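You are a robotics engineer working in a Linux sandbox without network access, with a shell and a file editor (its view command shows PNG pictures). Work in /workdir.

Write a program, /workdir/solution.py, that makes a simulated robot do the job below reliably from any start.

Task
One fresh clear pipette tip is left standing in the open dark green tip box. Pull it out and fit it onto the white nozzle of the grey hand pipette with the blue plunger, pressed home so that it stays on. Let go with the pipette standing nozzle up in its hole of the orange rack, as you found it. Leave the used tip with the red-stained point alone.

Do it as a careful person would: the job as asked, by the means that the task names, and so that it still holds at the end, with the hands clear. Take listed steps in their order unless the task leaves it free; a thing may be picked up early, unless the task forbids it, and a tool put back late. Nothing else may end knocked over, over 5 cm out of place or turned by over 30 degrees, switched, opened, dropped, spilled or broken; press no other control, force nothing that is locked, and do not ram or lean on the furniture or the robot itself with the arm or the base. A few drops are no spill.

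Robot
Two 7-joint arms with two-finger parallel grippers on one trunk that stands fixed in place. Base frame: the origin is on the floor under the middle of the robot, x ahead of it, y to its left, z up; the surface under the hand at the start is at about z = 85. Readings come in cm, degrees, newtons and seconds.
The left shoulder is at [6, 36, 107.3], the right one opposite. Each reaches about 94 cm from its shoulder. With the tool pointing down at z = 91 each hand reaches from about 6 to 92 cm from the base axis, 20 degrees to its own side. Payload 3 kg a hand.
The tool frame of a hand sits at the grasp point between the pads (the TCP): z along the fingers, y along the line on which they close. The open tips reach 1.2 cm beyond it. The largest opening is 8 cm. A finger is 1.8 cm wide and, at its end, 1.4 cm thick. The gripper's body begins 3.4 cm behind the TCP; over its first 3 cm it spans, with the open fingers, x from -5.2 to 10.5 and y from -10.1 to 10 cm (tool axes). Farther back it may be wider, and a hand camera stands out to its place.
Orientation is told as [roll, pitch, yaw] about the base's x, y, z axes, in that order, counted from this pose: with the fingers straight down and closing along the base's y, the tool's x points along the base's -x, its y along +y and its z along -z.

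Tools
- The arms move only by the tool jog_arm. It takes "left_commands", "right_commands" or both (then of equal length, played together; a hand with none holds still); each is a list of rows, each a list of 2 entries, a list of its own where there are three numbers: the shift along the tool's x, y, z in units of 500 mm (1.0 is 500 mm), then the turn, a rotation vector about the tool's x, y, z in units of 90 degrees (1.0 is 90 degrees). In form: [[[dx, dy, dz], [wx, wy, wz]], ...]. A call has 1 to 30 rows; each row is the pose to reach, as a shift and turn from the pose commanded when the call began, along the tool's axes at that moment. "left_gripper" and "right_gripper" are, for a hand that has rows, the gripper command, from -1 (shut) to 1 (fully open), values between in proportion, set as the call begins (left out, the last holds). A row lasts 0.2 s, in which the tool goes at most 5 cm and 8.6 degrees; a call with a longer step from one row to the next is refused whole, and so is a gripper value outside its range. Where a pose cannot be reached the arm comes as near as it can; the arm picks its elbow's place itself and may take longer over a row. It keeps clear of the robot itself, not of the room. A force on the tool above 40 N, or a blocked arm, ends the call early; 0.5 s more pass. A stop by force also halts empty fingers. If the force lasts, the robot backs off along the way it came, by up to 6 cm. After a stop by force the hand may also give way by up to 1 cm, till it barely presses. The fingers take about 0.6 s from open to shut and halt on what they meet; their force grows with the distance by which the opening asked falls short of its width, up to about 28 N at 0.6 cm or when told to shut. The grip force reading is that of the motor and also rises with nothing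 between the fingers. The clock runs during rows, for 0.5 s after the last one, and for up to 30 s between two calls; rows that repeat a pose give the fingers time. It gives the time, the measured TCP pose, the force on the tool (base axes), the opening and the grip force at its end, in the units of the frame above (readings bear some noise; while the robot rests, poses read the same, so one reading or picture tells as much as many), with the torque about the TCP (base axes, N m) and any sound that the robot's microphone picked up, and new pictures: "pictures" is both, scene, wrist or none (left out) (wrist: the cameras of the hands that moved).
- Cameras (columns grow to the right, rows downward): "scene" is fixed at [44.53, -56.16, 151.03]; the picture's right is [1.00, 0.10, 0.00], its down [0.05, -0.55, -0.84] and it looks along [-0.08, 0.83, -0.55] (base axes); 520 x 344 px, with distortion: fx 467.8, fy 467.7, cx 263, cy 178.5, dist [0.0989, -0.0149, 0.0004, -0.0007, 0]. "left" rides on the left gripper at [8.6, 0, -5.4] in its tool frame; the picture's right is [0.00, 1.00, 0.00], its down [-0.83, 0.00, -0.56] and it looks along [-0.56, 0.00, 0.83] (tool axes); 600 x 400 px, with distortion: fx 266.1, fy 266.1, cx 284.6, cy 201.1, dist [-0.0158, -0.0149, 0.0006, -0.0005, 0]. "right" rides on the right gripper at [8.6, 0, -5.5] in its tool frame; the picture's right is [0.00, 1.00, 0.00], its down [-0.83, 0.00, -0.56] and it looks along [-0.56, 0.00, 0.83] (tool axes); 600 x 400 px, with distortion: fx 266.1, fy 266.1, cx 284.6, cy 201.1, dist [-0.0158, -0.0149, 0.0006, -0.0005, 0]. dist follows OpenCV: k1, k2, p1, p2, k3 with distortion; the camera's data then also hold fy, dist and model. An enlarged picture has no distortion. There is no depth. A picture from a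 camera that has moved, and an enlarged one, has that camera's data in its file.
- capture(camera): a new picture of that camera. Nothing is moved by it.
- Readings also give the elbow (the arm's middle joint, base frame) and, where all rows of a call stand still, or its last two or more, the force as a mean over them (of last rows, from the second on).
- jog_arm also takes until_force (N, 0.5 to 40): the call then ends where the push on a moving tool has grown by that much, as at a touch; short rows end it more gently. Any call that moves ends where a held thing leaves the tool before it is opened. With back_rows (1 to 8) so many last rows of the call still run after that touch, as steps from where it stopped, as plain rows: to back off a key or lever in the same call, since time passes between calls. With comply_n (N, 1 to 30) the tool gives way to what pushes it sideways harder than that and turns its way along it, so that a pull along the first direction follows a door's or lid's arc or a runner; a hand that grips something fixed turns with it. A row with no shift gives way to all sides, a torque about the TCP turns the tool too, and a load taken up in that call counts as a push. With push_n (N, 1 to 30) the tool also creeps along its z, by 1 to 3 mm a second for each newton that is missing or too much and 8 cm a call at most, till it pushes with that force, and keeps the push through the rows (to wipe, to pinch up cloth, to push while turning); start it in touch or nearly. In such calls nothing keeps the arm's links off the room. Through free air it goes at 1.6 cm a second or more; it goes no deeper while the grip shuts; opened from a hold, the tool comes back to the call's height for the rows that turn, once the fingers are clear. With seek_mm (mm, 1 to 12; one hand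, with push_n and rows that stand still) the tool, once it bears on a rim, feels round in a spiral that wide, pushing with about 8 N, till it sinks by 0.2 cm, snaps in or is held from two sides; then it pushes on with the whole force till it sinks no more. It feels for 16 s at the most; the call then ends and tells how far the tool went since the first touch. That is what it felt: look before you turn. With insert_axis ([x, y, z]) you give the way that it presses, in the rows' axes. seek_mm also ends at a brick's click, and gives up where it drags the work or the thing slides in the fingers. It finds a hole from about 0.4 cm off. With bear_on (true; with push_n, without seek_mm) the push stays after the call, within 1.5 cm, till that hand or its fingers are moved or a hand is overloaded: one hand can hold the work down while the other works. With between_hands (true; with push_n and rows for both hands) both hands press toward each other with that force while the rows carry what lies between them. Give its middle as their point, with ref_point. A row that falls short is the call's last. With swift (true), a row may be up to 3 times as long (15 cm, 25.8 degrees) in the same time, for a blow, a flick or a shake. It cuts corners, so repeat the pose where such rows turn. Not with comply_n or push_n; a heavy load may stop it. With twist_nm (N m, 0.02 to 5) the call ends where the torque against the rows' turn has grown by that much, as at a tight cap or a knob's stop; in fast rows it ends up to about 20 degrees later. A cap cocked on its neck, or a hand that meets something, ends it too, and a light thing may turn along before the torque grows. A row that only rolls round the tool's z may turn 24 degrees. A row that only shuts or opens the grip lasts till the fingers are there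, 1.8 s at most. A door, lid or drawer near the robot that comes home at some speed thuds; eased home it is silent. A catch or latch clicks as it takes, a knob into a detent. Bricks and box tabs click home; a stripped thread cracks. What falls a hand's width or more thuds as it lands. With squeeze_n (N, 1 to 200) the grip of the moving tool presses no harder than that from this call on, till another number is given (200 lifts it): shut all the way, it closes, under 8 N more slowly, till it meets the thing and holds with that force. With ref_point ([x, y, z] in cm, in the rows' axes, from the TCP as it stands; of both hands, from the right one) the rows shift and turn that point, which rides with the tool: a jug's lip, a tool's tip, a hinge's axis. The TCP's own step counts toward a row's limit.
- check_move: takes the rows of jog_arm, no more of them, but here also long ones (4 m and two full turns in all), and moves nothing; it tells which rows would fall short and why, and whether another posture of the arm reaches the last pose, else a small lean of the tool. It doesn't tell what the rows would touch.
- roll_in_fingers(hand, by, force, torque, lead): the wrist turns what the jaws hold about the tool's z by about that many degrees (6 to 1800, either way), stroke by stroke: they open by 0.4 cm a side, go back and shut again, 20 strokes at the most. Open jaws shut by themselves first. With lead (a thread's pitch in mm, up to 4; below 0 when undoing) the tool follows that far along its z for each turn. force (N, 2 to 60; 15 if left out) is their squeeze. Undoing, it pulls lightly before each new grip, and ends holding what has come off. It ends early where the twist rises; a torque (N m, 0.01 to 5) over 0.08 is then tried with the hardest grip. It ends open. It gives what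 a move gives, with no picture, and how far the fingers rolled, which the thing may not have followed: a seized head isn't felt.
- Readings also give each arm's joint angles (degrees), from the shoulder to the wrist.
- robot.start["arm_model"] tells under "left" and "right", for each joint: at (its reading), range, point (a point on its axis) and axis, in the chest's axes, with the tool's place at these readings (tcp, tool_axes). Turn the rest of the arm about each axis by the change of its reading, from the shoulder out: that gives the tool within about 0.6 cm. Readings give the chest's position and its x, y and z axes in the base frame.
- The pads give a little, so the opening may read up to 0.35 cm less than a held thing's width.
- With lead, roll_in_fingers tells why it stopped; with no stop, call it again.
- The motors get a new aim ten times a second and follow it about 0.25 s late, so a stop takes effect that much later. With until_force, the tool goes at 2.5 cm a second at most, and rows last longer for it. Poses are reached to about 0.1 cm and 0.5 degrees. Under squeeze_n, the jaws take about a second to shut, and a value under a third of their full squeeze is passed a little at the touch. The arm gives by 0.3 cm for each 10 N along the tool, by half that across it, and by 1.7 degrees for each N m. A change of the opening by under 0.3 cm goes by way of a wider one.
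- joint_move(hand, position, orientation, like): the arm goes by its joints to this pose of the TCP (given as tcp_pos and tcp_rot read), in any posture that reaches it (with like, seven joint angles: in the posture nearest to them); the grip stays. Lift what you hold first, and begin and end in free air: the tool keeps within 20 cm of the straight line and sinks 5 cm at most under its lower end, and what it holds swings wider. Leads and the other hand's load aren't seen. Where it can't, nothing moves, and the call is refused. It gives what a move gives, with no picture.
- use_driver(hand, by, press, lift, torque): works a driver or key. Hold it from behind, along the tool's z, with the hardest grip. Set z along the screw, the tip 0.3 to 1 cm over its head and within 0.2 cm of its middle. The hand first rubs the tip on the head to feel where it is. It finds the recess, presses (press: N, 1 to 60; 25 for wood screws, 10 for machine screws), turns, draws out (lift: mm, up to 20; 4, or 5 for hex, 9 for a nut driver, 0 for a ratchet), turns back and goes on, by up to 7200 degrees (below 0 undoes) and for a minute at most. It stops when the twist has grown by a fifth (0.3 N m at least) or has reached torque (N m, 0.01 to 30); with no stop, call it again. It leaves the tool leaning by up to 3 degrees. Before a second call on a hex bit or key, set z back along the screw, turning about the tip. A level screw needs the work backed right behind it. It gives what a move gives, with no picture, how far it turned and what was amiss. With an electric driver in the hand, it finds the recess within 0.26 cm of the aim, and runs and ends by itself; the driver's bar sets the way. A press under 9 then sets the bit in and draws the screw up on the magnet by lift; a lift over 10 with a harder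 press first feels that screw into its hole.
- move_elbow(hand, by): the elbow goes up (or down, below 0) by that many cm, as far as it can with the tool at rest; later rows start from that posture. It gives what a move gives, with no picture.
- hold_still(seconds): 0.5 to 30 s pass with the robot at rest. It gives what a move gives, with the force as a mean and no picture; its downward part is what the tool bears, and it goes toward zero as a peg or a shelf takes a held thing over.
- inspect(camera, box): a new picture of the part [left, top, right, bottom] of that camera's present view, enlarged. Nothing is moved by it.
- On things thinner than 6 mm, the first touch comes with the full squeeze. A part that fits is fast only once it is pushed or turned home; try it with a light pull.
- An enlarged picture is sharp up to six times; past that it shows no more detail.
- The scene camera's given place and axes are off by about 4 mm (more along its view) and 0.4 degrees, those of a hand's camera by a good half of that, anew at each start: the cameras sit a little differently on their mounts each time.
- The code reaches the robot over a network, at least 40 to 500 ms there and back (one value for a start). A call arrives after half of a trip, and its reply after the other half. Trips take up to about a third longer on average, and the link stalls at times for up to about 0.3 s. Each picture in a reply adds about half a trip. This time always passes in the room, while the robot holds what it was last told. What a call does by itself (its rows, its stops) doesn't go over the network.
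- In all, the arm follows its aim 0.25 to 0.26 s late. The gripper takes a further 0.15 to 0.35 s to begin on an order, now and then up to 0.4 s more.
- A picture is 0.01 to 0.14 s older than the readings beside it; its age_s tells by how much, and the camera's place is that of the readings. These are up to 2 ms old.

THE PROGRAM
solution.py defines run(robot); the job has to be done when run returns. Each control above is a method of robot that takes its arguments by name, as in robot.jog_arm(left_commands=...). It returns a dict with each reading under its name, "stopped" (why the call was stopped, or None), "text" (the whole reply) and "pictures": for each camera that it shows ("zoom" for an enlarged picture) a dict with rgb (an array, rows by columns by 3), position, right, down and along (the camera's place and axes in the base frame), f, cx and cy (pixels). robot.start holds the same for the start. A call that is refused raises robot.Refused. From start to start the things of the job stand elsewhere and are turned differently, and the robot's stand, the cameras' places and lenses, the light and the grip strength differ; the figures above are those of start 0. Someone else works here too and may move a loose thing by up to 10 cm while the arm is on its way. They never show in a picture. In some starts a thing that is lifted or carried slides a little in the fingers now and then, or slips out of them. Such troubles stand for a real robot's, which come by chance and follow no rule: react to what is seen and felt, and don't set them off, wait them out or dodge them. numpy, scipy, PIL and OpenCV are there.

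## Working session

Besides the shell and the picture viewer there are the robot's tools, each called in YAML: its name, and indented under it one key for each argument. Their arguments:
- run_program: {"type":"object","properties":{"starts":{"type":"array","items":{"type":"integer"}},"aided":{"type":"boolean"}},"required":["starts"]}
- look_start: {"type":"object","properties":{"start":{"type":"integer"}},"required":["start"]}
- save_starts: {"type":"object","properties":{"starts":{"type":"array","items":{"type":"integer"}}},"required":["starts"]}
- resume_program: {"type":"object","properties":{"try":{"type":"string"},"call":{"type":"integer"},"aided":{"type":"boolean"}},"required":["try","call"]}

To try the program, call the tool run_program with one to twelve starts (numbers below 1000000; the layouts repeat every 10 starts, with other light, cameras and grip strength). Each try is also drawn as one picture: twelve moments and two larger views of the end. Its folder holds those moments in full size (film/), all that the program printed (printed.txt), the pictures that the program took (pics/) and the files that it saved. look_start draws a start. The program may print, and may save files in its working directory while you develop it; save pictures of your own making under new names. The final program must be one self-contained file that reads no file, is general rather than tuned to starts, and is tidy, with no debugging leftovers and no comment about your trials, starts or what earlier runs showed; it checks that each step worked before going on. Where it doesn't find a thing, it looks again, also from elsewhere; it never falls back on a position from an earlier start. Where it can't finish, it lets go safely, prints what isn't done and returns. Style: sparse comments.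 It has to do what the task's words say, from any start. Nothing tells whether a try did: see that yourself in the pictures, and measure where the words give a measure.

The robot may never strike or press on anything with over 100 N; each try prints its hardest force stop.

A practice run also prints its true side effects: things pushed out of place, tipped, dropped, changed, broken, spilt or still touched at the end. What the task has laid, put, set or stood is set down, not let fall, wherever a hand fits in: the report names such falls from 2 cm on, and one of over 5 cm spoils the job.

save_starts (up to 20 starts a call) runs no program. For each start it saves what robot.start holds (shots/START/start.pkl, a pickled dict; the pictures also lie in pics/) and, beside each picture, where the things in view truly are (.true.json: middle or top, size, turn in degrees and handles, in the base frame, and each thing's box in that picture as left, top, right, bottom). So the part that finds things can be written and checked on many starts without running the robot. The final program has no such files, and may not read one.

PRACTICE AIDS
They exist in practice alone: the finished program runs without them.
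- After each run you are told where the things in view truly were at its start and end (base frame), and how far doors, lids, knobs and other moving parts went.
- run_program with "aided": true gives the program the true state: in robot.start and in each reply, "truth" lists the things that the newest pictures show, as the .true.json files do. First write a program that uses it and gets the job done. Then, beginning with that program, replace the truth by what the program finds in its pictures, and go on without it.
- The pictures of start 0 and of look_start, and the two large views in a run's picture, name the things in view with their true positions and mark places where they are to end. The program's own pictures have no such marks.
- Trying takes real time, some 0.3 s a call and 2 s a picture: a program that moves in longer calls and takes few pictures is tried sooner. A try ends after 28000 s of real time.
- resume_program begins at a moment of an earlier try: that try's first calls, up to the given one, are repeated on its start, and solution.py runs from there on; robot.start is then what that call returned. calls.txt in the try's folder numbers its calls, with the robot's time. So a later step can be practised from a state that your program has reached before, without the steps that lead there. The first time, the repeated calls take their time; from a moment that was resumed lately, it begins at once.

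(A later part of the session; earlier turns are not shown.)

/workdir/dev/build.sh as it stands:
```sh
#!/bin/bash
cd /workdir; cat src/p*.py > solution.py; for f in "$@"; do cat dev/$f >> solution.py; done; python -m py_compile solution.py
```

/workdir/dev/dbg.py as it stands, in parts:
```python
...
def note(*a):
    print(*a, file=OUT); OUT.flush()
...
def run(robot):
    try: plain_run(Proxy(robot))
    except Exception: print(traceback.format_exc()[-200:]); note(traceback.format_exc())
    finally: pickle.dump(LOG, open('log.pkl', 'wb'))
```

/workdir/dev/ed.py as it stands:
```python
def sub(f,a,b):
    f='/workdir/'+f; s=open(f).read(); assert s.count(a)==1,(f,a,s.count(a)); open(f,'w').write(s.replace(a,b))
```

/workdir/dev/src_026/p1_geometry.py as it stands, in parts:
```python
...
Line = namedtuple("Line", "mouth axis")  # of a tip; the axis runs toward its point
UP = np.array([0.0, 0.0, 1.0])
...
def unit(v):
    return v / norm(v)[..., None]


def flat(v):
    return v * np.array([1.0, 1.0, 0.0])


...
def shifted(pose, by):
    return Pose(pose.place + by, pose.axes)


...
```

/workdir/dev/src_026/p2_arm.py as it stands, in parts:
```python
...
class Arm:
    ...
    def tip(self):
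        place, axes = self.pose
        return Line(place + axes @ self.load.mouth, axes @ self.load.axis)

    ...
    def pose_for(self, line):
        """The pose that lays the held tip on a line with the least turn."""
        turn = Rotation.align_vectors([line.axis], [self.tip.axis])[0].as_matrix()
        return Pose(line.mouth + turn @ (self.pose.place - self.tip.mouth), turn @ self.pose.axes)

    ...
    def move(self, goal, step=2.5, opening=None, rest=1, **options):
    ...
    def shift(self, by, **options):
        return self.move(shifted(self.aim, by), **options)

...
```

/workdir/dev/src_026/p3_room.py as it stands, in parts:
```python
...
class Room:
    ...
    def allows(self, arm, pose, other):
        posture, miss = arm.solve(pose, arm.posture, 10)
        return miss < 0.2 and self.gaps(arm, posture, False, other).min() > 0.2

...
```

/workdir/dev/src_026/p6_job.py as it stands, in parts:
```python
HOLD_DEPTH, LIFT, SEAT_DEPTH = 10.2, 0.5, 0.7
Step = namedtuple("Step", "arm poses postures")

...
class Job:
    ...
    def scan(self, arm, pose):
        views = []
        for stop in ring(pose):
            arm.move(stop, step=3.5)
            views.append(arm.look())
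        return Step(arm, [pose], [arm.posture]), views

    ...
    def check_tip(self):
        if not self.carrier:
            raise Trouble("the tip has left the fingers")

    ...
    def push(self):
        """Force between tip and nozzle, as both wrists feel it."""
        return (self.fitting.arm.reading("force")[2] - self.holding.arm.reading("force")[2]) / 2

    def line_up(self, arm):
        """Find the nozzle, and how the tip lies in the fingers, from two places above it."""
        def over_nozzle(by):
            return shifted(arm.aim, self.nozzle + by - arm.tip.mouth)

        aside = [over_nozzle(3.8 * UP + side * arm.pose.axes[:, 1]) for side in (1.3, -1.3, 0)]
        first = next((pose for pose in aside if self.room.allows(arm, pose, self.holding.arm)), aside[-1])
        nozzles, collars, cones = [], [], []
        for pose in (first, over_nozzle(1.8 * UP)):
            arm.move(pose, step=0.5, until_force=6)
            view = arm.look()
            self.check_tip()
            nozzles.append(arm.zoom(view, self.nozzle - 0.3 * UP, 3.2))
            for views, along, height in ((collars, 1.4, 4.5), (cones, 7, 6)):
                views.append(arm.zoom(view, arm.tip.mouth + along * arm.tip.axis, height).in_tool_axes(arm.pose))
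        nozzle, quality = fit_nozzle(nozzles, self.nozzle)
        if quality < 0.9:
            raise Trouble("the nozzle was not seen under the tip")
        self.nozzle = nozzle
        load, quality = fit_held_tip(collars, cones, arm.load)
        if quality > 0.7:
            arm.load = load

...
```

```bash
cd /workdir; python - <<'E'
exec(open('dev/ed.py').read())
sub('src/p6_job.py','''        """Find the nozzle, and how the tip lies in the fingers, from two places above it."""
        def over_nozzle(by):
            return shifted(arm.aim, self.nozzle + by - arm.tip.mouth)

        aside = [over_nozzle(3.8 * UP + side * arm.pose.axes[:, 1]) for side in (1.3, -1.3, 0)]
        first = next((pose for pose in aside if self.room.allows(arm, pose, self.holding.arm)), aside[-1])
        nozzles, collars, cones = [], [], []
        for pose in (first, over_nozzle(1.8 * UP)):
''','''        """Find the nozzle, and how the tip lies in the fingers, from either side and from straight above."""
        aside = [shifted(arm.aim, self.nozzle - arm.pose.place - arm.pose.axes @ spot) for spot in BETWEEN_FINGERS]
        above = shifted(arm.aim, self.nozzle + 1.8 * UP - arm.tip.mouth)
        nozzles, collars, cones = [], [], []
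        for pose in [pose for pose in aside if self.room.allows(arm, pose, self.holding.arm)] + [above]:
''')
sub('src/p6_job.py','''Step = namedtuple(''','''BETWEEN_FINGERS = [(-3.1, 1.1, -0.45), (-3.1, -1.1, -0.45)]  # where the hand's camera sees past them, in tool axes
Step = namedtuple(''')
E
cat > dev/scan.py <<'E'


def scan_fit(self):
    arm, (*_, above, far), _ = self.fitting
    forward = unit(flat(above.place - far.place)); left = np.cross(UP, forward)
    arm.trail = [far]
    arm.move(shifted(above, 1.5 * UP), step=1.2)
    arm.trail.append(above)
    def probe(target):
        seated = arm.pose_for(Line(target - SEAT_DEPTH * UP, UP))
        arm.move(shifted(seated, (SEAT_DEPTH + 1.5) * UP), step=0.1, rest=3)
        rec = []; first = None
        for _ in range(40):
            self.check_tip()
            error = target - arm.tip.mouth; depth = error[2]
            if self.push() > 1.5:
                rec.append((depth, self.push()))
                if self.push() > 7.5 or depth - rec[0][0] > 0.2: break
            steer = 0.4 * flat(error) if depth < -0.1 else 0
            if "snap" in arm.shift(steer - (0.15 if not rec else 0.1) * UP, step=0.08, rest=3)["text"]: return 'S', rec
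        ok = self.push() <= 7
        arm.shift((self.nozzle[2] + 1.8 - arm.tip.mouth[2]) * UP, step=0.2)
        return ('o' if ok else 'x'), rec
    self.line_up(arm); n0 = self.nozzle.copy(); l0 = arm.load.mouth.copy()
    out = f'load {l0}'
    for name, d, offs in (('F', forward, np.arange(-5, 6) * 0.1), ('L', left, np.arange(-4, 5) * 0.06)):
        res = {}
        for o in sorted(offs, key=abs):
            r, rec = probe(self.nozzle + o * d + (best * forward if name == 'L' else 0)); res[o] = r
            note('probe', name, round(o, 2), r, np.round(rec, 2).tolist())
            if r == 'S': print(out, 'snap', res); raise SystemExit
        s = ''.join(res[o] for o in offs); k = len(s) // 2
        if name == 'F': best = np.mean([o for o in offs if res[o] == 'o'] or [0])
        self.line_up(arm)
        out += f' {name} {s[:k]}[{s[k]}]{s[k+1:]} dn {np.array([forward, left, UP]) @ (self.nozzle - n0)} dl {arm.load.mouth - l0}'
    print(out); note('RESULT', out)
    raise KeyError
Job.fit_tip = scan_fit
E
bash dev/build.sh dbg.py scan.py
```

```text
(no output)
```

run_program:
  starts: [30,32,33,37,35,31]

```text
start 30: the program ran to its end; ended at 830 s after 505 calls; force stops 0; side effects: hand pipette is still touched; tip box tip6 is still touched; picture: runs/027_start30/film.png
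truly, at the start (base frame, cm): hand pipette middle [46.0, -1.6, 96.7], turned -90.0 degrees; glass vial middle [67.0, -16.4, 94.3], turned -99.0 degrees; glass vial middle [67.0, -19.7, 94.3], turned -75.0 degrees; glass vial middle [67.0, -21.3, 94.3], turned -88.0 degrees; glass vial middle [69.1, -13.2, 94.3], turned -70.0 degrees; glass vial middle [69.1, -14.8, 94.3], turned -83.0 degrees; glass vial middle [69.1, -18.0, 94.3], turned -109.0 degrees; glass vial middle [67.0, -24.5, 94.3], turned -64.0 degrees; glass vial middle [69.1, -21.3, 94.3], turned -85.0 degrees; vial rack middle [70.1, -18.5, 93.0], turned -90.0 degrees; tube rack middle [46.0, -10.0, 87.7], turned -90.0 degrees; fresh pipette tip middle [62.2, 23.0, 91.2], turned -90.0 degrees; sample pot cap middle [61.9, -34.6, 90.1], turned -90.0 degrees; used pipette tip middle [56.7, -25.7, 85.3], turned -160.0 degrees; carboy cap middle [75.5, 46.7, 103.4], turned -90.0 degrees; tip box middle [64.6, 28.2, 89.5], turned -90.0 degrees
truly, at the end (base frame, cm): hand pipette middle [46.0, -1.7, 97.2], turned -90.0 degrees; fresh pipette tip middle [46.2, -2.2, 112.5], turned -70.0 degrees; tube rack middle [46.0, -10.0, 87.7], turned -90.0 degrees; glass vial middle [67.0, -11.6, 94.3], turned -110.0 degrees; glass vial middle [67.0, -13.2, 94.3], turned -73.0 degrees; glass vial middle [67.0, -14.8, 94.3], turned -86.0 degrees; glass vial middle [69.1, -11.6, 94.3], turned -107.0 degrees; vial rack middle [70.1, -18.5, 93.0], turned -90.0 degrees; tip box middle [64.6, 28.2, 89.5], turned -90.0 degrees; tip box lid middle [73.5, 28.2, 96.7], turned to 110.1 degrees (shut 0.0, open 115.0); glass bottle middle [71.4, -32.7, 92.1], turned -86.0 degrees
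truly, parts that move: tip box lid turns from 0 (shut) to 115 (open) degrees: 110 at the start, 110 to 110.1 on the way, 110.1 at the end; shaker table slides from -3 (shut) to 3 (open) mm: 0 at the start, 0 to 0 on the way, 0 at the end; pump switch turns from 0 (shut) to 24 (open) degrees: -0 at the start, -0 to -0 on the way, -0 at the end
load [-0.21  0.01  0.37] F ooooo[o]xxooo dn [-0.61 -0.    0.07] dl [ 0.13 -0.02 -0.18] L oooo[o]ooox dn [-0.24 -0.03 -0.13] dl [ 0.1  -0.   -0.13]
tried
    step(*arguments)
    ~~~~^^^^^^^^^^^^
  File "solution.py", line 1180, in work
    self.fit_tip()
    ~~~~~~~~~~~~^^
  File "solution.py", line 1307, in scan_fit
    raise KeyError
KeyError

start 32: the program ran to its end; ended at 1024 s after 511 calls; force stops 0; side effects: hand pipette is still touched; tip box tip6 is still touched; picture: runs/027_start32/film.png
truly, at the start (base frame, cm): hand pipette middle [66.8, -26.6, 96.7], turned -135.0 degrees; tube rack middle [60.8, -32.5, 87.7], turned -135.0 degrees
truly, at the end (base frame, cm): hand pipette middle [66.7, -26.5, 97.2], turned -133.0 degrees; fresh pipette tip middle [66.8, -26.0, 112.5], turned -130.0 degrees; pipette plunger middle [66.5, -27.2, 86.2], slid to -0.0 (shut 0.0, open 1.4); tube rack middle [60.8, -32.5, 87.7], turned -135.0 degrees; glass vial middle [74.6, -48.5, 94.3], turned -155.0 degrees; glass vial middle [73.4, -49.6, 94.3], turned -118.0 degrees; vial rack middle [71.8, -55.6, 93.0], turned -135.0 degrees; used pipette tip middle [57.3, -51.2, 85.3], turned 155.0 degrees; tip box middle [101.0, -18.6, 89.5], turned -135.0 degrees; sample pot cap middle [54.7, -61.2, 90.1], turned -135.0 degrees; tip box lid middle [107.3, -24.9, 96.7], turned to 110.0 degrees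 (shut 0.0, open 115.0); glass bottle middle [62.7, -66.5, 92.1], turned -131.0 degrees
truly, parts that move: tip box lid turns from 0 (shut) to 115 (open) degrees: 110 at the start, 110 to 110 on the way, 110 at the end; pump switch turns from 0 (shut) to 24 (open) degrees: -0 at the start, -0 to -0 on the way, -0 at the end; pump speed dial turns from 0 (shut) to 180 (open) degrees: 120 at the start, 120 to 120 on the way, 120 at the end; pipette plunger slides from 0 (shut) to 14 (open) mm: -0 at the start, -0 to -0 on the way, -0 at the end
load [-0.28  0.01  0.34] F ooxxo[o]oooox dn [ 0.58 -0.   -0.03] dl [ 0.01 -0.    0.  ] L oooo[x]ooox dn [ 0.69 -0.04 -0.03] dl [ 0.01 -0.   -0.  ]
tried
    step(*arguments)
    ~~~~^^^^^^^^^^^^
  File "solution.py", line 1180, in work
    self.fit_tip()
    ~~~~~~~~~~~~^^
  File "solution.py", line 1307, in scan_fit
    raise KeyError
KeyError

start 33: the program ran to its end; ended at 802 s after 510 calls; force stops 0; side effects: hand pipette is still touched; tip box tip6 is still touched; picture: runs/027_start33/film.png
truly, at the start (base frame, cm): hand pipette middle [46.0, -1.6, 96.7], turned -90.0 degrees; tube rack middle [46.0, -10.0, 87.7], turned -90.0 degrees; fresh pipette tip middle [62.2, 23.0, 91.2], turned -90.0 degrees; vial rack middle [70.1, -18.5, 93.0], turned -90.0 degrees; carboy cap middle [75.4, 46.7, 103.4], turned -90.0 degrees; dispensing stand middle [46.0, 47.5, 98.0], turned -90.0 degrees
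truly, at the end (base frame, cm): hand pipette middle [46.0, -1.6, 97.3], turned -89.0 degrees; fresh pipette tip middle [46.2, -1.9, 112.7], turned -86.0 degrees; tube rack middle [46.0, -10.0, 87.7], turned -90.0 degrees; glass vial middle [67.0, -11.5, 94.3], turned -110.0 degrees; glass vial middle [67.0, -13.2, 94.3], turned -73.0 degrees; glass vial middle [69.1, -11.5, 94.3], turned -107.0 degrees; vial rack middle [70.1, -18.5, 93.0], turned -90.0 degrees; tip box middle [64.6, 28.2, 89.5], turned -90.0 degrees; tip box lid middle [73.5, 28.2, 96.7], turned to 110.1 degrees (shut 0.0, open 115.0); glass bottle middle [71.4, -32.6, 92.1], turned -86.0 degrees
truly, parts that move: tip box lid turns from 0 (shut) to 115 (open) degrees: 110 at the start, 110 to 110.1 on the way, 110.1 at the end; pump switch turns from 0 (shut) to 24 (open) degrees: -0 at the start, -0 to -0 on the way, -0 at the end
load [-0.19  0.01  0.54] F ooooo[o]oxxoo dn [-0.42  0.03  0.03] dl [-0.   -0.01 -0.01] L xxxo[o]oooo dn [-0.4   0.15  0.04] dl [ 0.01 -0.   -0.02]
tried
    step(*arguments)
    ~~~~^^^^^^^^^^^^
  File "solution.py", line 1180, in work
    self.fit_tip()
    ~~~~~~~~~~~~^^
  File "solution.py", line 1307, in scan_fit
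    raise KeyError
KeyError

start 37: the program ran to its end; ended at 754 s after 491 calls; force stops 0; side effects: hand pipette is still touched; tip box tip6 is still touched; picture: runs/027_start37/film.png
truly, at the start (base frame, cm): hand pipette middle [46.0, -1.6, 96.7], turned -90.0 degrees; glass vial middle [67.0, -13.2, 94.3], turned -73.0 degrees; tube rack middle [46.0, -10.0, 87.7], turned -90.0 degrees; glass vial middle [69.1, -13.2, 94.3], turned -70.0 degrees; glass vial middle [71.1, -14.8, 94.3], turned -80.0 degrees; vial rack middle [70.1, -18.5, 93.0], turned -90.0 degrees; glass vial middle [73.2, -13.2, 94.3], turned -64.0 degrees; glass vial middle [73.2, -19.6, 94.3], turned -66.0 degrees; fresh pipette tip middle [62.2, 23.0, 91.2], turned -90.0 degrees; sample pot cap middle [61.9, -34.6, 90.1], turned -90.0 degrees; used pipette tip middle [56.7, -25.7, 85.3], turned -160.0 degrees
truly, at the end (base frame, cm): hand pipette middle [46.1, -1.7, 96.8], turned -91.0 degrees; fresh pipette tip middle [46.1, -1.8, 112.0], turned -90.0 degrees; tube rack middle [46.0, -10.0, 87.7], turned -90.0 degrees; glass vial middle [67.0, -11.5, 94.3], turned -110.0 degrees; glass vial middle [67.0, -13.2, 94.3], turned -73.0 degrees; glass vial middle [67.0, -14.8, 94.3], turned -86.0 degrees; glass vial middle [69.1, -11.5, 94.3], turned -107.0 degrees; glass vial middle [69.1, -13.2, 94.3], turned -70.0 degrees; glass vial middle [67.0, -18.0, 94.3], turned -62.0 degrees; glass vial middle [71.1, -14.8, 94.3], turned -80.0 degrees; vial rack middle [70.1, -18.5, 93.0], turned -90.0 degrees; glass vial middle [73.2, -13.2, 94.3], turned -64.0 degrees; used pipette tip middle [56.7, -25.7, 85.3], turned -160.0 degrees; glass vial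 middle [73.2, -19.6, 94.3], turned -66.0 degrees; tip box middle [64.6, 28.2, 89.5], turned -90.0 degrees; sample pot cap middle [61.9, -34.6, 90.1], turned -90.0 degrees
truly, parts that move: tip box lid turns from 0 (shut) to 115 (open) degrees: 110 at the start, 110 to 110 on the way, 110 at the end
load [-0.27 -0.    0.58] F ooooo[o]xxooo dn [-0.12  0.   -0.53] dl [-0.09 -0.02  0.14] L xooo[o]ooox dn [-0.09 -0.   -0.41] dl [-0.03 -0.01  0.06]
tried
    step(*arguments)
    ~~~~^^^^^^^^^^^^
  File "solution.py", line 1180, in work
    self.fit_tip()
    ~~~~~~~~~~~~^^
  File "solution.py", line 1307, in scan_fit
    raise KeyError
KeyError

start 35: the program ran to its end; ended at 761 s after 499 calls; force stops 0; side effects: hand pipette is still touched; tip box tip6 is still touched; picture: runs/027_start35/film.png
truly, at the start (base frame, cm): hand pipette middle [66.8, -26.6, 96.7], turned -135.0 degrees; tube rack middle [60.8, -32.5, 87.7], turned -135.0 degrees
truly, at the end (base frame, cm): hand pipette middle [66.7, -26.6, 97.1], turned -133.0 degrees; fresh pipette tip middle [66.7, -26.9, 112.4], turned -131.0 degrees; pipette plunger middle [66.9, -26.2, 86.1], slid to -0.0 (shut 0.0, open 1.4); tube rack middle [60.8, -32.5, 87.7], turned -135.0 degrees; glass vial middle [74.6, -48.5, 94.3], turned -155.0 degrees; glass vial middle [72.3, -50.8, 94.3], turned -131.0 degrees; vial rack middle [71.8, -55.6, 93.0], turned -135.0 degrees; tip box middle [101.0, -18.6, 89.5], turned -135.0 degrees; glass bottle middle [62.8, -66.5, 92.1], turned -131.0 degrees; tip box lid middle [107.3, -24.9, 96.7], turned to 110.0 degrees (shut 0.0, open 115.0)
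truly, parts that move: pipette plunger slides from 0 (shut) to 14 (open) mm: -0 at the start, -0 to -0 on the way, -0 at the end; tip box lid turns from 0 (shut) to 115 (open) degrees: 110 at the start, 110 to 110 on the way, 110 at the end; shaker table slides from -3 (shut) to 3 (open) mm: 0 at the start, 0 to 0 on the way, 0 at the end; pump switch turns from 0 (shut) to 24 (open) degrees: -0 at the start, -0 to -0 on the way, -0 at the end
load [-0.04 -0.03  0.24] F ooooo[o]xxoox dn [-0.33 -0.01 -0.08] dl [-0.02  0.01  0.02] L xxoo[o]oooo dn [-0.18  0.12 -0.1 ] dl [-0.08  0.01  0.11]
tried
    step(*arguments)
    ~~~~^^^^^^^^^^^^
  File "solution.py", line 1180, in work
    self.fit_tip()
    ~~~~~~~~~~~~^^
  File "solution.py", line 1307, in scan_fit
    raise KeyError
KeyError

start 31: the program ran to its end; ended at 681 s after 439 calls; force stops 0; side effects: hand pipette is still touched; tip box tip6 is still touched; picture: runs/027_start31/film.png
truly, at the start (base frame, cm): hand pipette middle [46.0, -1.6, 96.7], turned -90.0 degrees; glass vial middle [67.0, -19.7, 94.3], turned -75.0 degrees; glass vial middle [67.0, -21.3, 94.3], turned -88.0 degrees; glass vial middle [67.0, -16.4, 94.3], turned -99.0 degrees; glass vial middle [67.0, -22.9, 94.3], turned -101.0 degrees; glass vial middle [67.0, -14.8, 94.3], turned -86.0 degrees; glass vial middle [67.0, -24.5, 94.3], turned -64.0 degrees; glass vial middle [69.1, -19.7, 94.3], turned -72.0 degrees; glass vial middle [69.1, -18.0, 94.3], turned -109.0 degrees; glass vial middle [69.1, -21.3, 94.3], turned -85.0 degrees; glass vial middle [67.0, -13.2, 94.3], turned -73.0 degrees; glass vial middle [69.1, -16.4, 94.3], turned -96.0 degrees; glass vial middle [67.0, -26.1, 94.3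], turned -77.0 degrees; glass vial middle [69.1, -14.8, 94.3], turned -83.0 degrees; glass vial middle [67.0, -11.6, 94.3], turned -110.0 degrees; glass vial middle [69.1, -13.2, 94.3], turned -70.0 degrees
truly, at the end (base frame, cm): hand pipette middle [46.1, -1.7, 97.2], turned -90.0 degrees; fresh pipette tip middle [46.2, -1.8, 112.3], turned -86.0 degrees; tube rack middle [46.0, -10.0, 87.7], turned -90.0 degrees; glass vial middle [67.0, -11.6, 94.3], turned -110.0 degrees; glass vial middle [67.0, -14.8, 94.3], turned -86.0 degrees; glass vial middle [67.0, -16.4, 94.3], turned -99.0 degrees; vial rack middle [70.1, -18.5, 93.0], turned -90.0 degrees; tip box middle [64.6, 28.2, 89.5], turned -90.0 degrees; sample pot cap middle [61.9, -34.6, 90.1], turned -90.0 degrees; sample pot middle [61.9, -34.6, 87.7], turned -90.0 degrees; tip box lid middle [73.5, 28.2, 96.7], turned to 110.0 degrees (shut 0.0, open 115.0); glass bottle middle [71.4, -32.7, 92.1], turned -86.0 degrees
truly, parts that move: tip box lid turns from 0 (shut) to 115 (open) degrees: 110 at the start, 110 to 110 on the way, 110 at the end; shaker table slides from -3 (shut) to 3 (open) mm: 0 at the start, 0 to 0 on the way, 0 at the end; pump switch turns from 0 (shut) to 24 (open) degrees: -0 at the start, -0 to -0 on the way, -0 at the end; pump speed dial turns from 0 (shut) to 180 (open) degrees: 120 at the start, 120 to 120 on the way, 120 at the end
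load [-0.35  0.02  0.18] F ooooo[o]ooooo dn [-0.23 -0.   -0.25] dl [ 0.33  0.02 -0.24] L oxxx[x]xxxo dn [-0.59  0.05 -0.14] dl [ 0.28  0.01 -0.22]
tried
    step(*arguments)
    ~~~~^^^^^^^^^^^^
  File "solution.py", line 1180, in work
    self.fit_tip()
    ~~~~~~~~~~~~^^
  File "solution.py", line 1307, in scan_fit
    raise KeyError
KeyError
```

```bash
cd /workdir; grep -h probe runs/027_start37/notes.txt | head -11;  grep -h probe runs/027_start32/notes.txt | head -11; grep -h fit_nozzle runs/027_*/notes.txt | sed 's/.*->//' | tr '\n' ' '; for s in 30 32 33 37 35 31; do grep -B40 -m1 fit_nozzle runs/027_start$s/notes.txt | grep -E "^[0-9]+ " | tail -6 | cut -c1-90 | head -3; echo; done
```

```text
probe F 0.0 o [[0.07, 3.2], [0.2, 4.55], [0.25, 5.2], [0.3, 6.65]]
probe F -0.1 o [[-0.07, 2.0], [0.05, 2.9], [0.1, 3.55], [0.18, 4.45]]
probe F 0.1 x [[-0.07, 1.7], [-0.02, 2.6], [0.07, 6.4], [0.09, 5.95], [0.14, 8.35]]
probe F -0.2 o [[-0.04, 1.8], [0.08, 2.85], [0.2, 4.25]]
probe F 0.2 x [[0.03, 4.0], [0.07, 5.55], [0.1, 7.1], [0.14, 8.6]]
probe F -0.3 o [[-0.01, 2.0], [0.06, 2.25], [0.1, 3.05], [0.19, 4.15], [0.19, 4.15], [0.32, 6.0]]
probe F 0.3 o [[-0.0, 2.8], [0.03, 3.75], [0.07, 5.8], [0.09, 6.6], [0.6, 2.15]]
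probe F -0.4 o [[-0.01, 2.0], [0.06, 3.1], [0.13, 3.35], [0.24, 4.95]]
probe F 0.4 o [[1.78, 2.75], [1.85, 2.1], [1.93, 3.9], [2.0, 3.75]]
probe F -0.5 o [[0.34, 1.75], [0.42, 1.8], [0.49, 2.45], [0.55, 3.55]]
probe F 0.5 o [[2.13, 3.2], [2.18, 2.35], [2.27, 3.75], [2.32, 4.5], [2.39, 4.55]]
probe F 0.0 o [[0.04, 1.65], [0.13, 2.6], [0.21, 3.55], [0.3, 4.1]]
probe F -0.1 o [[0.06, 2.0], [0.14, 2.3], [0.19, 3.9], [0.21, 3.4], [0.38, 5.25]]
probe F 0.1 o [[0.12, 3.15], [0.2, 2.8], [0.22, 4.05], [0.32, 4.25], [0.4, 6.3]]
probe F -0.2 x [[0.13, 2.45], [0.17, 4.85], [0.19, 5.55], [0.24, 7.7]]
probe F 0.2 o [[0.11, 1.7], [0.2, 3.0], [0.2, 3.35], [0.28, 5.25], [0.42, 6.2]]
probe F -0.3 x [[0.12, 2.95], [0.17, 4.8], [0.17, 5.65], [0.25, 8.15]]
probe F 0.3 o [[0.13, 2.2], [0.17, 2.95], [0.22, 3.55], [0.33, 4.85], [0.39, 5.4]]
probe F -0.4 o [[2.35, 2.1], [2.53, 2.95], [2.58, 2.8]]
probe F 0.4 o [[0.05, 1.55], [0.13, 2.35], [0.23, 3.55], [0.32, 5.1]]
probe F -0.5 o [[2.42, 2.6], [2.51, 2.05], [2.6, 2.75], [2.65, 3.25]]
probe F 0.5 x [[0.12, 3.65], [0.17, 5.15], [0.19, 6.05], [0.23, 7.95]]
 ([ 45.93  -1.6  106.27] 2.5709436) 1.0s  ([ 46.2   -2.15 106.34] 2.8200004) 0.9s  ([ 46.07  -1.81 106.14] 2.792119) 0.8s  ([ 46.04  -1.52 106.4 ] 2.8275843) 1.0s  ([ 46.14  -1.72 106.15] 2.375259) 0.6s  ([ 46.26  -2.07 106.25] 2.8074906) 1.0s  ([ 66.6  -26.56 106.4 ] 2.5088885) 1.0s  ([ 66.78 -26.01 106.37] 2.8201935) 1.1s  ([ 66.86 -25.92 106.37] 2.9796216) 1.1s  ([ 46.09  -1.53 106.42] 2.752289) 1.0s  ([ 46.25  -1.92 106.45] 2.8687363) 0.9s  ([ 46.13  -1.95 106.46] 2.973142) 0.9s  ([ 66.73 -26.61 106.35] 2.8177166) 1.0s  ([ 66.64 -26.92 106.26] 2.757761) 0.9s  ([ 66.56 -26.74 106.25] 2.806255) 0.9s  ([ 46.01  -1.64 106.27] 2.739459) 1.0s  ([ 46.06  -1.75 105.74] 2.876628) 0.9s  ([ 46.05  -1.72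 105.86] 2.8028805) 1.1s 109 164.4 jog_a left [45.96, -1.45, 95.69] F [0.4, -0.3, 0.0] w 2.03 [26, 4, 13, 143, 143,
110 165.6 jog_a left [45.88, -1.5, 96.11] F [-0.1, -0.1, 0.2] w 2.03 [26, 3, 13, 143, 143,
111 167.8 jog_a right [45.79, -1.98, 111.39] F [-0.2, 0.5, -0.7] w 0.84 [-9, 18, 26, 128, 

113 212.6 jog_a left [66.78, -26.19, 95.62] F [-0.4, -0.1, -0.6] w 2.04 [20, 71, 38, 48, 4
114 214.2 jog_a left [66.75, -26.19, 96.04] F [0.2, 0.0, -1.1] w 2.04 [20, 71, 39, 49, 41,
115 216.8 jog_a right [66.31, -26.74, 111.4] F [-0.4, -0.5, -1.4] w 0.82 [-31, 22, 22, 120

111 159.6 jog_a left [45.98, -1.43, 95.6] F [-0.4, 0.3, 0.9] w 2.07 [24, 4, 14, 143, 142, 
112 160.8 jog_a left [45.98, -1.43, 96.09] F [0.3, -0.1, -1.4] w 2.07 [24, 4, 14, 143, 142
113 163.1 jog_a right [45.79, -2.07, 111.47] F [0.4, 0.0, 1.4] w 0.85 [-10, 18, 26, 128, 9

113 158.0 jog_a left [45.92, -1.46, 95.62] F [0.3, -0.3, 0.2] w 2.05 [27, 4, 12, 143, 143,
114 159.3 jog_a left [45.97, -1.55, 96.08] F [0.4, -0.6, -1.2] w 2.05 [27, 4, 12, 143, 143
115 161.4 jog_a right [45.81, -1.96, 111.5] F [-0.8, 0.1, -0.2] w 0.89 [-13, 19, 30, 128, 

110 152.1 jog_a left [66.75, -26.55, 95.92] F [-0.1, 0.1, 2.3] w 2.04 [22, 71, 36, 47, 43,
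111 153.2 jog_a left [66.75, -26.56, 96.3] F [-0.3, -0.4, -1.3] w 2.04 [22, 71, 36, 47, 43
112 155.4 jog_a right [66.43, -26.79, 111.49] F [-0.5, -0.1, 0.3] w 0.86 [-32, 23, 23, 120

113 162.0 jog_a left [45.91, -1.38, 95.58] F [-0.7, -0.3, 0.4] w 2.01 [28, 4, 10, 143, 142
114 163.2 jog_a left [45.92, -1.38, 96.16] F [-0.7, -1.1, -1.4] w 2.01 [28, 3, 11, 143, 14
115 165.4 jog_a right [45.93, -2.09, 111.49] F [-0.1, 0.1, 0.0] w 0.87 [-13, 19, 30, 128, 
```

```bash
cd /workdir; python - <<'E'
import re,ast
for s in (30,31,32,33,35,37):
    R={'F':{},'L':{}}
    for l in open(f'runs/027_start{s}/notes.txt'):
        if l.startswith('probe'):
            _,n,o,r,rec=l.split(' ',4); rec=ast.literal_eval(rec)
            if not rec or rec[0][0]>0.45: c='-'
            else:
                k=max(range(len(rec)),key=lambda i:rec[i][1]); slope=(rec[k][1]-rec[0][1])/max(rec[k][0]-rec[0][0],0.01); c=f'{slope:.0f}'
            R[n][float(o)]=c
    print(s,*[n+' '+' '.join(f'{o:+.2f}:{R[n][o]}' for o in sorted(R[n]))+'\n  ' for n in R])
E
```

```text
30 F -0.50:10 -0.40:7 -0.30:12 -0.20:16 -0.10:12 +0.00:10 +0.10:76 +0.20:38 +0.30:49 +0.40:- +0.50:-
   L -0.24:41 -0.18:0 -0.12:11 -0.06:12 +0.00:8 +0.06:13 +0.12:11 +0.18:1 +0.24:34
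  
31 F -0.50:10 -0.40:13 -0.30:13 -0.20:12 -0.10:11 +0.00:11 +0.10:39 +0.20:1 +0.30:0 +0.40:15 +0.50:13
   L -0.24:0 -0.18:40 -0.12:38 -0.06:58 +0.00:31 +0.06:32 +0.12:57 +0.18:31 +0.24:25
  
32 F -0.50:- -0.40:- -0.30:40 -0.20:48 -0.10:10 +0.00:9 +0.10:11 +0.20:15 +0.30:12 +0.40:13 +0.50:39
   L -0.24:34 -0.18:0 -0.12:8 -0.06:10 +0.00:37 +0.06:12 +0.12:10 +0.18:8 +0.24:56
  
33 F -0.50:10 -0.40:11 -0.30:13 -0.20:11 -0.10:10 +0.00:14 +0.10:0 +0.20:21 +0.30:51 +0.40:64 +0.50:-
   L -0.24:55 -0.18:48 -0.12:55 -0.06:12 +0.00:12 +0.06:16 +0.12:14 +0.18:13 +0.24:3
  
35 F -0.50:9 -0.40:12 -0.30:12 -0.20:11 -0.10:15 +0.00:21 +0.10:44 +0.20:50 +0.30:35 +0.40:- +0.50:-
   L -0.24:69 -0.18:56 -0.12:7 -0.06:8 +0.00:11 +0.06:16 +0.12:12 +0.18:10 +0.24:0
  
37 F -0.50:9 -0.40:12 -0.30:12 -0.20:10 -0.10:10 +0.00:15 +0.10:32 +0.20:42 +0.30:42 +0.40:- +0.50:-
   L -0.24:45 -0.18:29 -0.12:1 -0.06:12 +0.00:15 +0.06:11 +0.12:10 +0.18:13 +0.24:50
  
```

```bash
cd /workdir; python - <<'E'
s=open('dev/scan.py').read()
i=s.index("    self.line_up(arm); n0")
s=s[:i]+'''    self.line_up(arm); out = f'load {arm.load.mouth}'
    for o in (0, -0.12, 0.12, -0.24, 0.24, -0.36):
        n0 = self.nozzle.copy()
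        r, rec = probe(self.nozzle + o * forward)
        if r == 'S': out += ' snap'; break
        if not rec or rec[0][0] > 0.45: c = '-'
        else:
            k = max(range(len(rec)), key=lambda i: rec[i][1]); c = f'{(rec[k][1]-rec[0][1])/max(rec[k][0]-rec[0][0],0.01):.0f}'
        self.line_up(arm); dn = np.array([forward, left, UP]) @ (self.nozzle - n0)
        note('probe', o, c, np.round(rec, 2).tolist(), dn, arm.load.mouth)
        out += f' | {o:+.2f}: {c} d{rec[0][0] if rec else 9:.2f} f{dn[0]:+.2f} l{dn[1]:+.2f}'
    note('RESULT', out)
    raise KeyError
Job.fit_tip = scan_fit
'''
s=s.replace("if self.push() > 1.5:","if self.push() > (1.5 if depth > -0.25 else 3):")
open('dev/scan.py','w').write(s)
E
sed -i 's/print(traceback.format_exc()\[-200:\])/print(traceback.format_exc()[-60:])/' dev/dbg.py; bash dev/build.sh dbg.py scan.py
```

```text
(no output)
```

run_program:
  starts: [30,32,33,37,35,31,34,38]

```text
start 30: the program ran to its end; ended at 463 s after 336 calls; force stops 0; side effects: hand pipette is still touched; tip box tip6 is still touched; picture: runs/028_start30/film.png
truly, at the start (base frame, cm): hand pipette middle [46.0, -1.6, 96.7], turned -90.0 degrees; glass vial middle [67.0, -16.4, 94.3], turned -99.0 degrees; glass vial middle [67.0, -19.7, 94.3], turned -75.0 degrees; glass vial middle [67.0, -21.3, 94.3], turned -88.0 degrees; glass vial middle [69.1, -13.2, 94.3], turned -70.0 degrees; glass vial middle [69.1, -14.8, 94.3], turned -83.0 degrees; glass vial middle [69.1, -18.0, 94.3], turned -109.0 degrees; glass vial middle [67.0, -24.5, 94.3], turned -64.0 degrees; glass vial middle [69.1, -21.3, 94.3], turned -85.0 degrees; vial rack middle [70.1, -18.5, 93.0], turned -90.0 degrees; tube rack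 middle [46.0, -10.0, 87.7], turned -90.0 degrees; fresh pipette tip middle [62.2, 23.0, 91.2], turned -90.0 degrees; sample pot cap middle [61.9, -34.6, 90.1], turned -90.0 degrees; used pipette tip middle [56.7, -25.7, 85.3], turned -160.0 degrees; carboy cap middle [75.5, 46.7, 103.4], turned -90.0 degrees; tip box middle [64.6, 28.2, 89.5], turned -90.0 degrees
truly, at the end (base frame, cm): hand pipette middle [45.9, -1.6, 97.2], turned -91.0 degrees; fresh pipette tip middle [46.0, -1.8, 112.5], turned -67.0 degrees; tube rack middle [46.0, -10.0, 87.7], turned -90.0 degrees; glass vial middle [67.0, -11.6, 94.3], turned -110.0 degrees; glass vial middle [67.0, -14.8, 94.3], turned -86.0 degrees; glass vial middle [67.0, -16.4, 94.3], turned -99.0 degrees; glass vial middle [71.1, -11.6, 94.3], turned -104.0 degrees; vial rack middle [70.1, -18.5, 93.0], turned -90.0 degrees; tip box middle [64.6, 28.2, 89.5], turned -90.0 degrees; tip box lid middle [73.5, 28.2, 96.7], turned to 110.0 degrees (shut 0.0, open 115.0); glass bottle middle [71.4, -32.7, 92.1], turned -86.0 degrees
truly, parts that move: tip box lid turns from 0 (shut) to 115 (open) degrees: 110 at the start, 110 to 110 on the way, 110 at the end; shaker table slides from -3 (shut) to 3 (open) mm: 0 at the start, 0 to 0 on the way, 0 at the end; pump switch turns from 0 (shut) to 24 (open) degrees: -0 at the start, -0 to -0 on the way, -0 at the end
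ion.py", line 1306, in scan_fit
    raise KeyError
KeyError

start 32: the program ran to its end; ended at 606 s after 342 calls; force stops 0; side effects: hand pipette is still touched; tip box tip6 is still touched; picture: runs/028_start32/film.png
truly, at the start (base frame, cm): hand pipette middle [66.8, -26.6, 96.7], turned -135.0 degrees; tube rack middle [60.8, -32.5, 87.7], turned -135.0 degrees
truly, at the end (base frame, cm): hand pipette middle [66.7, -26.6, 97.2], turned -134.0 degrees; fresh pipette tip middle [66.8, -26.5, 112.6], turned -105.0 degrees; tube rack middle [60.8, -32.5, 87.7], turned -135.0 degrees; glass vial middle [74.6, -48.5, 94.3], turned -155.0 degrees; glass vial middle [73.4, -49.6, 94.3], turned -118.0 degrees; glass vial middle [72.3, -50.8, 94.3], turned -131.0 degrees; vial rack middle [71.8, -55.6, 93.0], turned -135.0 degrees; used pipette tip middle [57.3, -51.2, 85.3], turned 155.0 degrees; tip box middle [101.0, -18.6, 89.5], turned -135.0 degrees; sample pot cap middle [54.7, -61.2, 90.1], turned -135.0 degrees; glass bottle middle [62.7, -66.5, 92.1], turned -131.0 degrees; tip box lid middle [107.3, -24.9, 96.7], turned to 110.1 degrees (shut 0.0, open 115.0)
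truly, parts that move: tip box lid turns from 0 (shut) to 115 (open) degrees: 110 at the start, 110 to 110.1 on the way, 110.1 at the end; shaker table slides from -3 (shut) to 3 (open) mm: 0 at the start, 0 to 0 on the way, 0 at the end; pump switch turns from 0 (shut) to 24 (open) degrees: -0 at the start, -0 to -0 on the way, -0 at the end; pump speed dial turns from 0 (shut) to 180 (open) degrees: 120 at the start, 120 to 120 on the way, 120 at the end
ion.py", line 1306, in scan_fit
    raise KeyError
KeyError

start 33: the program ran to its end; ended at 445 s after 335 calls; force stops 0; side effects: hand pipette is still touched; tip box tip6 is still touched; picture: runs/028_start33/film.png
truly, at the start (base frame, cm): hand pipette middle [46.0, -1.6, 96.7], turned -90.0 degrees; tube rack middle [46.0, -10.0, 87.7], turned -90.0 degrees; fresh pipette tip middle [62.2, 23.0, 91.2], turned -90.0 degrees; vial rack middle [70.1, -18.5, 93.0], turned -90.0 degrees; carboy cap middle [75.4, 46.7, 103.4], turned -90.0 degrees; dispensing stand middle [46.0, 47.5, 98.0], turned -90.0 degrees
truly, at the end (base frame, cm): hand pipette middle [46.0, -1.6, 97.3], turned -90.0 degrees; fresh pipette tip middle [45.9, -1.8, 112.8], turned -92.0 degrees; tube rack middle [46.0, -10.0, 87.7], turned -90.0 degrees; glass vial middle [67.0, -11.5, 94.3], turned -110.0 degrees; glass vial middle [69.1, -11.5, 94.3], turned -107.0 degrees; vial rack middle [70.1, -18.5, 93.0], turned -90.0 degrees; tip box middle [64.5, 28.3, 89.5], turned -91.0 degrees; tip box lid middle [73.4, 28.1, 96.7], turned to 110.3 degrees (shut 0.0, open 115.0); glass bottle middle [71.4, -32.6, 92.1], turned -86.0 degrees
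truly, parts that move: tip box lid turns from 0 (shut) to 115 (open) degrees: 110 at the start, 110 to 110.3 on the way, 110.3 at the end; pump switch turns from 0 (shut) to 24 (open) degrees: -0 at the start, -0 to -0 on the way, -0 at the end
ion.py", line 1306, in scan_fit
    raise KeyError
KeyError

start 37: the program ran to its end; ended at 430 s after 334 calls; force stops 0; side effects: hand pipette is still touched; tip box tip6 is still touched; picture: runs/028_start37/film.png
truly, at the start (base frame, cm): hand pipette middle [46.0, -1.6, 96.7], turned -90.0 degrees; glass vial middle [67.0, -13.2, 94.3], turned -73.0 degrees; tube rack middle [46.0, -10.0, 87.7], turned -90.0 degrees; glass vial middle [69.1, -13.2, 94.3], turned -70.0 degrees; glass vial middle [71.1, -14.8, 94.3], turned -80.0 degrees; vial rack middle [70.1, -18.5, 93.0], turned -90.0 degrees; glass vial middle [73.2, -13.2, 94.3], turned -64.0 degrees; glass vial middle [73.2, -19.6, 94.3], turned -66.0 degrees; fresh pipette tip middle [62.2, 23.0, 91.2], turned -90.0 degrees; sample pot cap middle [61.9, -34.6, 90.1], turned -90.0 degrees; used pipette tip middle [56.7, -25.7, 85.3], turned -160.0 degrees
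truly, at the end (base frame, cm): hand pipette middle [46.1, -1.7, 97.3], turned -90.0 degrees; fresh pipette tip middle [46.1, -1.6, 112.5], turned -86.0 degrees; tube rack middle [46.0, -10.0, 87.7], turned -90.0 degrees; glass vial middle [67.0, -11.5, 94.3], turned -110.0 degrees; glass vial middle [67.0, -13.2, 94.3], turned -73.0 degrees; glass vial middle [69.1, -13.2, 94.3], turned -70.0 degrees; glass vial middle [71.1, -14.8, 94.3], turned -80.0 degrees; vial rack middle [70.1, -18.5, 93.0], turned -90.0 degrees; glass vial middle [73.2, -13.2, 94.3], turned -64.0 degrees; used pipette tip middle [56.7, -25.7, 85.3], turned -160.0 degrees; glass vial middle [67.0, -22.9, 94.3], turned -101.0 degrees; glass vial middle [73.2, -19.6, 94.3], turned -66.0 degrees; tip box middle [64.6, 28.2, 89.5], turned -90.0 degrees; sample pot cap middle [61.9, -34.6, 90.1], turned -90.0 degrees; sample pot middle [61.9, -34.6, 87.7], turned -90.0 degrees; tip box lid middle [73.5, 28.2, 96.7], turned to 110.1 degrees (shut 0.0, open 115.0)
truly, parts that move: tip box lid turns from 0 (shut) to 115 (open) degrees: 110 at the start, 110 to 110.1 on the way, 110.1 at the end
ion.py", line 1306, in scan_fit
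    raise KeyError
KeyError

start 35: the program ran to its end; ended at 730 s after 573 calls; force stops 0; side effects: hand pipette is still touched; tip box tip6 is still touched; picture: runs/028_start35/film.png
truly, at the start (base frame, cm): hand pipette middle [66.8, -26.6, 96.7], turned -135.0 degrees; tube rack middle [60.8, -32.5, 87.7], turned -135.0 degrees
truly, at the end (base frame, cm): hand pipette middle [66.7, -26.7, 97.2], turned -135.0 degrees; fresh pipette tip middle [66.7, -26.9, 112.8], turned 14.0 degrees; pipette plunger middle [66.8, -26.5, 86.2], slid to -0.0 (shut 0.0, open 1.4); tube rack middle [60.8, -32.5, 87.7], turned -135.0 degrees; glass vial middle [74.6, -48.5, 94.3], turned -155.0 degrees; glass vial middle [72.3, -50.8, 94.3], turned -131.0 degrees; vial rack middle [71.8, -55.6, 93.0], turned -135.0 degrees; used pipette tip middle [57.3, -51.2, 85.3], turned 155.0 degrees; tip box middle [101.0, -18.6, 89.5], turned -135.0 degrees; sample pot cap middle [54.7, -61.1, 90.1], turned -135.0 degrees; sample pot middle [54.7, -61.1, 87.7], turned -135.0 degrees; tip box lid middle [107.3, -24.9, 96.7], turned to 110.0 degrees (shut 0.0, open 115.0)
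truly, parts that move: pipette plunger slides from 0 (shut) to 14 (open) mm: -0 at the start, -0 to -0 on the way, -0 at the end; tip box lid turns from 0 (shut) to 115 (open) degrees: 110 at the start, 110 to 110 on the way, 110 at the end; shaker table slides from -3 (shut) to 3 (open) mm: 0 at the start, 0 to 0 on the way, 0 at the end; pump switch turns from 0 (shut) to 24 (open) degrees: -0 at the start, -0 to -0 on the way, -0 at the end
work: the right arm was stopped: stopped in row 4 (right hand): the held thing left the tool; the commanded pose is now the measured one
ion.py", line 1306, in scan_fit
    raise KeyError
KeyError

start 31: the program ran to its end; ended at 443 s after 336 calls; force stops 0; side effects: hand pipette is still touched; tip box tip6 is still touched; picture: runs/028_start31/film.png
truly, at the start (base frame, cm): hand pipette middle [46.0, -1.6, 96.7], turned -90.0 degrees; glass vial middle [67.0, -19.7, 94.3], turned -75.0 degrees; glass vial middle [67.0, -21.3, 94.3], turned -88.0 degrees; glass vial middle [67.0, -16.4, 94.3], turned -99.0 degrees; glass vial middle [67.0, -22.9, 94.3], turned -101.0 degrees; glass vial middle [67.0, -14.8, 94.3], turned -86.0 degrees; glass vial middle [67.0, -24.5, 94.3], turned -64.0 degrees; glass vial middle [69.1, -19.7, 94.3], turned -72.0 degrees; glass vial middle [69.1, -18.0, 94.3], turned -109.0 degrees; glass vial middle [69.1, -21.3, 94.3], turned -85.0 degrees; glass vial middle [67.0, -13.2, 94.3], turned -73.0 degrees; glass vial middle [69.1, -16.4, 94.3], turned -96.0 degrees; glass vial middle [67.0, -26.1, 94.3], turned -77.0 degrees; glass vial middle [69.1, -14.8, 94.3], turned -83.0 degrees; glass vial middle [67.0, -11.6, 94.3], turned -110.0 degrees; glass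 vial middle [69.1, -13.2, 94.3], turned -70.0 degrees
truly, at the end (base frame, cm): hand pipette middle [46.0, -1.6, 97.2], turned -90.0 degrees; fresh pipette tip middle [46.0, -1.6, 112.6], turned -88.0 degrees; tube rack middle [46.0, -10.0, 87.7], turned -90.0 degrees; glass vial middle [67.0, -11.6, 94.3], turned -110.0 degrees; glass vial middle [67.0, -13.2, 94.3], turned -73.0 degrees; glass vial middle [67.0, -14.8, 94.3], turned -86.0 degrees; glass vial middle [69.1, -11.6, 94.3], turned -107.0 degrees; glass vial middle [71.1, -11.6, 94.3], turned -104.0 degrees; vial rack middle [70.1, -18.5, 93.0], turned -90.0 degrees; tip box middle [64.6, 28.2, 89.5], turned -90.0 degrees; sample pot cap middle [61.9, -34.6, 90.1], turned -90.0 degrees; sample pot middle [61.9, -34.6, 87.7], turned -90.0 degrees; tip box lid middle [73.5, 28.2, 96.7], turned to 110.1 degrees (shut 0.0, open 115.0); glass bottle middle [71.4, -32.7, 92.1], turned -86.0 degrees
truly, parts that move: tip box lid turns from 0 (shut) to 115 (open) degrees: 110 at the start, 110 to 110.1 on the way, 110.1 at the end; shaker table slides from -3 (shut) to 3 (open) mm: 0 at the start, 0 to 0 on the way, 0 at the end; pump switch turns from 0 (shut) to 24 (open) degrees: -0 at the start, -0 to -0 on the way, -0 at the end; pump speed dial turns from 0 (shut) to 180 (open) degrees: 120 at the start, 120 to 120 on the way, 120 at the end
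ion.py", line 1306, in scan_fit
    raise KeyError
KeyError

start 34: the program ran to its end; ended at 530 s after 334 calls; force stops 0; side effects: hand pipette is still touched; tip box tip6 is still touched; picture: runs/028_start34/film.png
truly, at the start (base frame, cm): hand pipette middle [46.0, -1.6, 96.7], turned -90.0 degrees; fresh pipette tip middle [62.2, 23.0, 91.2], turned -90.0 degrees; glass vial middle [67.0, -18.0, 94.3], turned -62.0 degrees; glass vial middle [69.1, -11.6, 94.3], turned -107.0 degrees; tube rack middle [46.0, -10.0, 87.7], turned -90.0 degrees; glass vial middle [67.0, -21.3, 94.3], turned -88.0 degrees; glass vial middle [71.1, -13.2, 94.3], turned -67.0 degrees; carboy cap middle [75.5, 46.7, 103.4], turned -90.0 degrees; glass vial middle [69.1, -21.3, 94.3], turned -85.0 degrees; glass vial middle [71.1, -16.4, 94.3], turned -93.0 degrees; dispensing stand middle [46.0, 47.5, 98.0], turned -90.0 degrees; glass vial middle [71.1, -19.7, 94.3], turned -69.0 degrees; vial rack middle [70.1, -18.5, 93.0], turned -90.0 degrees; tip box middle [64.6, 28.2, 89.5], turned -90.0 degrees; tip box lid middle [73.5, 28.2, 96.7], turned to 110.0 degrees (shut 0.0, open 115.0)
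truly, at the end (base frame, cm): hand pipette middle [46.0, -1.6, 97.3], turned -90.0 degrees; fresh pipette tip middle [46.1, -1.4, 112.6], turned -86.0 degrees; tube rack middle [46.0, -10.0, 87.7], turned -90.0 degrees; glass vial middle [67.0, -11.6, 94.3], turned -110.0 degrees; glass vial middle [67.0, -13.2, 94.3], turned -73.0 degrees; glass vial middle [69.1, -11.6, 94.3], turned -107.0 degrees; glass vial middle [67.0, -16.4, 94.3], turned -99.0 degrees; glass vial middle [71.1, -11.6, 94.3], turned -104.0 degrees; glass vial middle [71.1, -13.2, 94.3], turned -67.0 degrees; glass vial middle [71.1, -16.4, 94.3], turned -93.0 degrees; vial rack middle [70.1, -18.5, 93.0], turned -90.0 degrees; used pipette tip middle [56.7, -25.7, 85.3], turned -160.0 degrees; glass vial middle [71.1, -19.7, 94.3], turned -69.0 degrees; tip box middle [64.6, 28.1, 89.5], turned -90.0 degrees; sample pot cap middle [61.9, -34.6, 90.1], turned -90.0 degrees; tip box lid middle [73.5, 28.2, 96.7], turned to 110.3 degrees (shut 0.0, open 115.0)
truly, parts that move: tip box lid turns from 0 (shut) to 115 (open) degrees: 110 at the start, 110 to 110.3 on the way, 110.3 at the end
ion.py", line 1306, in scan_fit
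    raise KeyError
KeyError

start 38: the program ran to its end; ended at 481 s after 328 calls; force stops 0; side effects: hand pipette is still touched; tip box tip6 is still touched; picture: runs/028_start38/film.png
truly, at the start (base frame, cm): hand pipette middle [66.8, -26.6, 96.7], turned -135.0 degrees
truly, at the end (base frame, cm): hand pipette middle [66.8, -26.5, 97.2], turned -134.0 degrees; fresh pipette tip middle [66.7, -26.5, 112.7], turned -117.0 degrees; tube rack middle [60.8, -32.5, 87.7], turned -135.0 degrees; glass vial middle [74.6, -48.5, 94.3], turned -155.0 degrees; glass vial middle [73.5, -49.6, 94.3], turned -118.0 degrees; glass vial middle [72.3, -50.8, 94.3], turned -131.0 degrees; glass vial middle [71.2, -51.9, 94.3], turned -144.0 degrees; vial rack middle [71.8, -55.6, 93.0], turned -135.0 degrees; tip box middle [101.0, -18.6, 89.5], turned -135.0 degrees; tip box lid middle [107.3, -24.9, 96.7], turned to 110.1 degrees (shut 0.0, open 115.0); glass bottle middle [62.8, -66.5, 92.1], turned -131.0 degrees
truly, parts that move: tip box lid turns from 0 (shut) to 115 (open) degrees: 110 at the start, 110 to 110.1 on the way, 110.1 at the end; shaker table slides from -3 (shut) to 3 (open) mm: 0 at the start, 0 to 0 on the way, 0 at the end; pump switch turns from 0 (shut) to 24 (open) degrees: -0 at the start, -0 to -0 on the way, -0 at the end
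ion.py", line 1306, in scan_fit
    raise KeyError
KeyError
```

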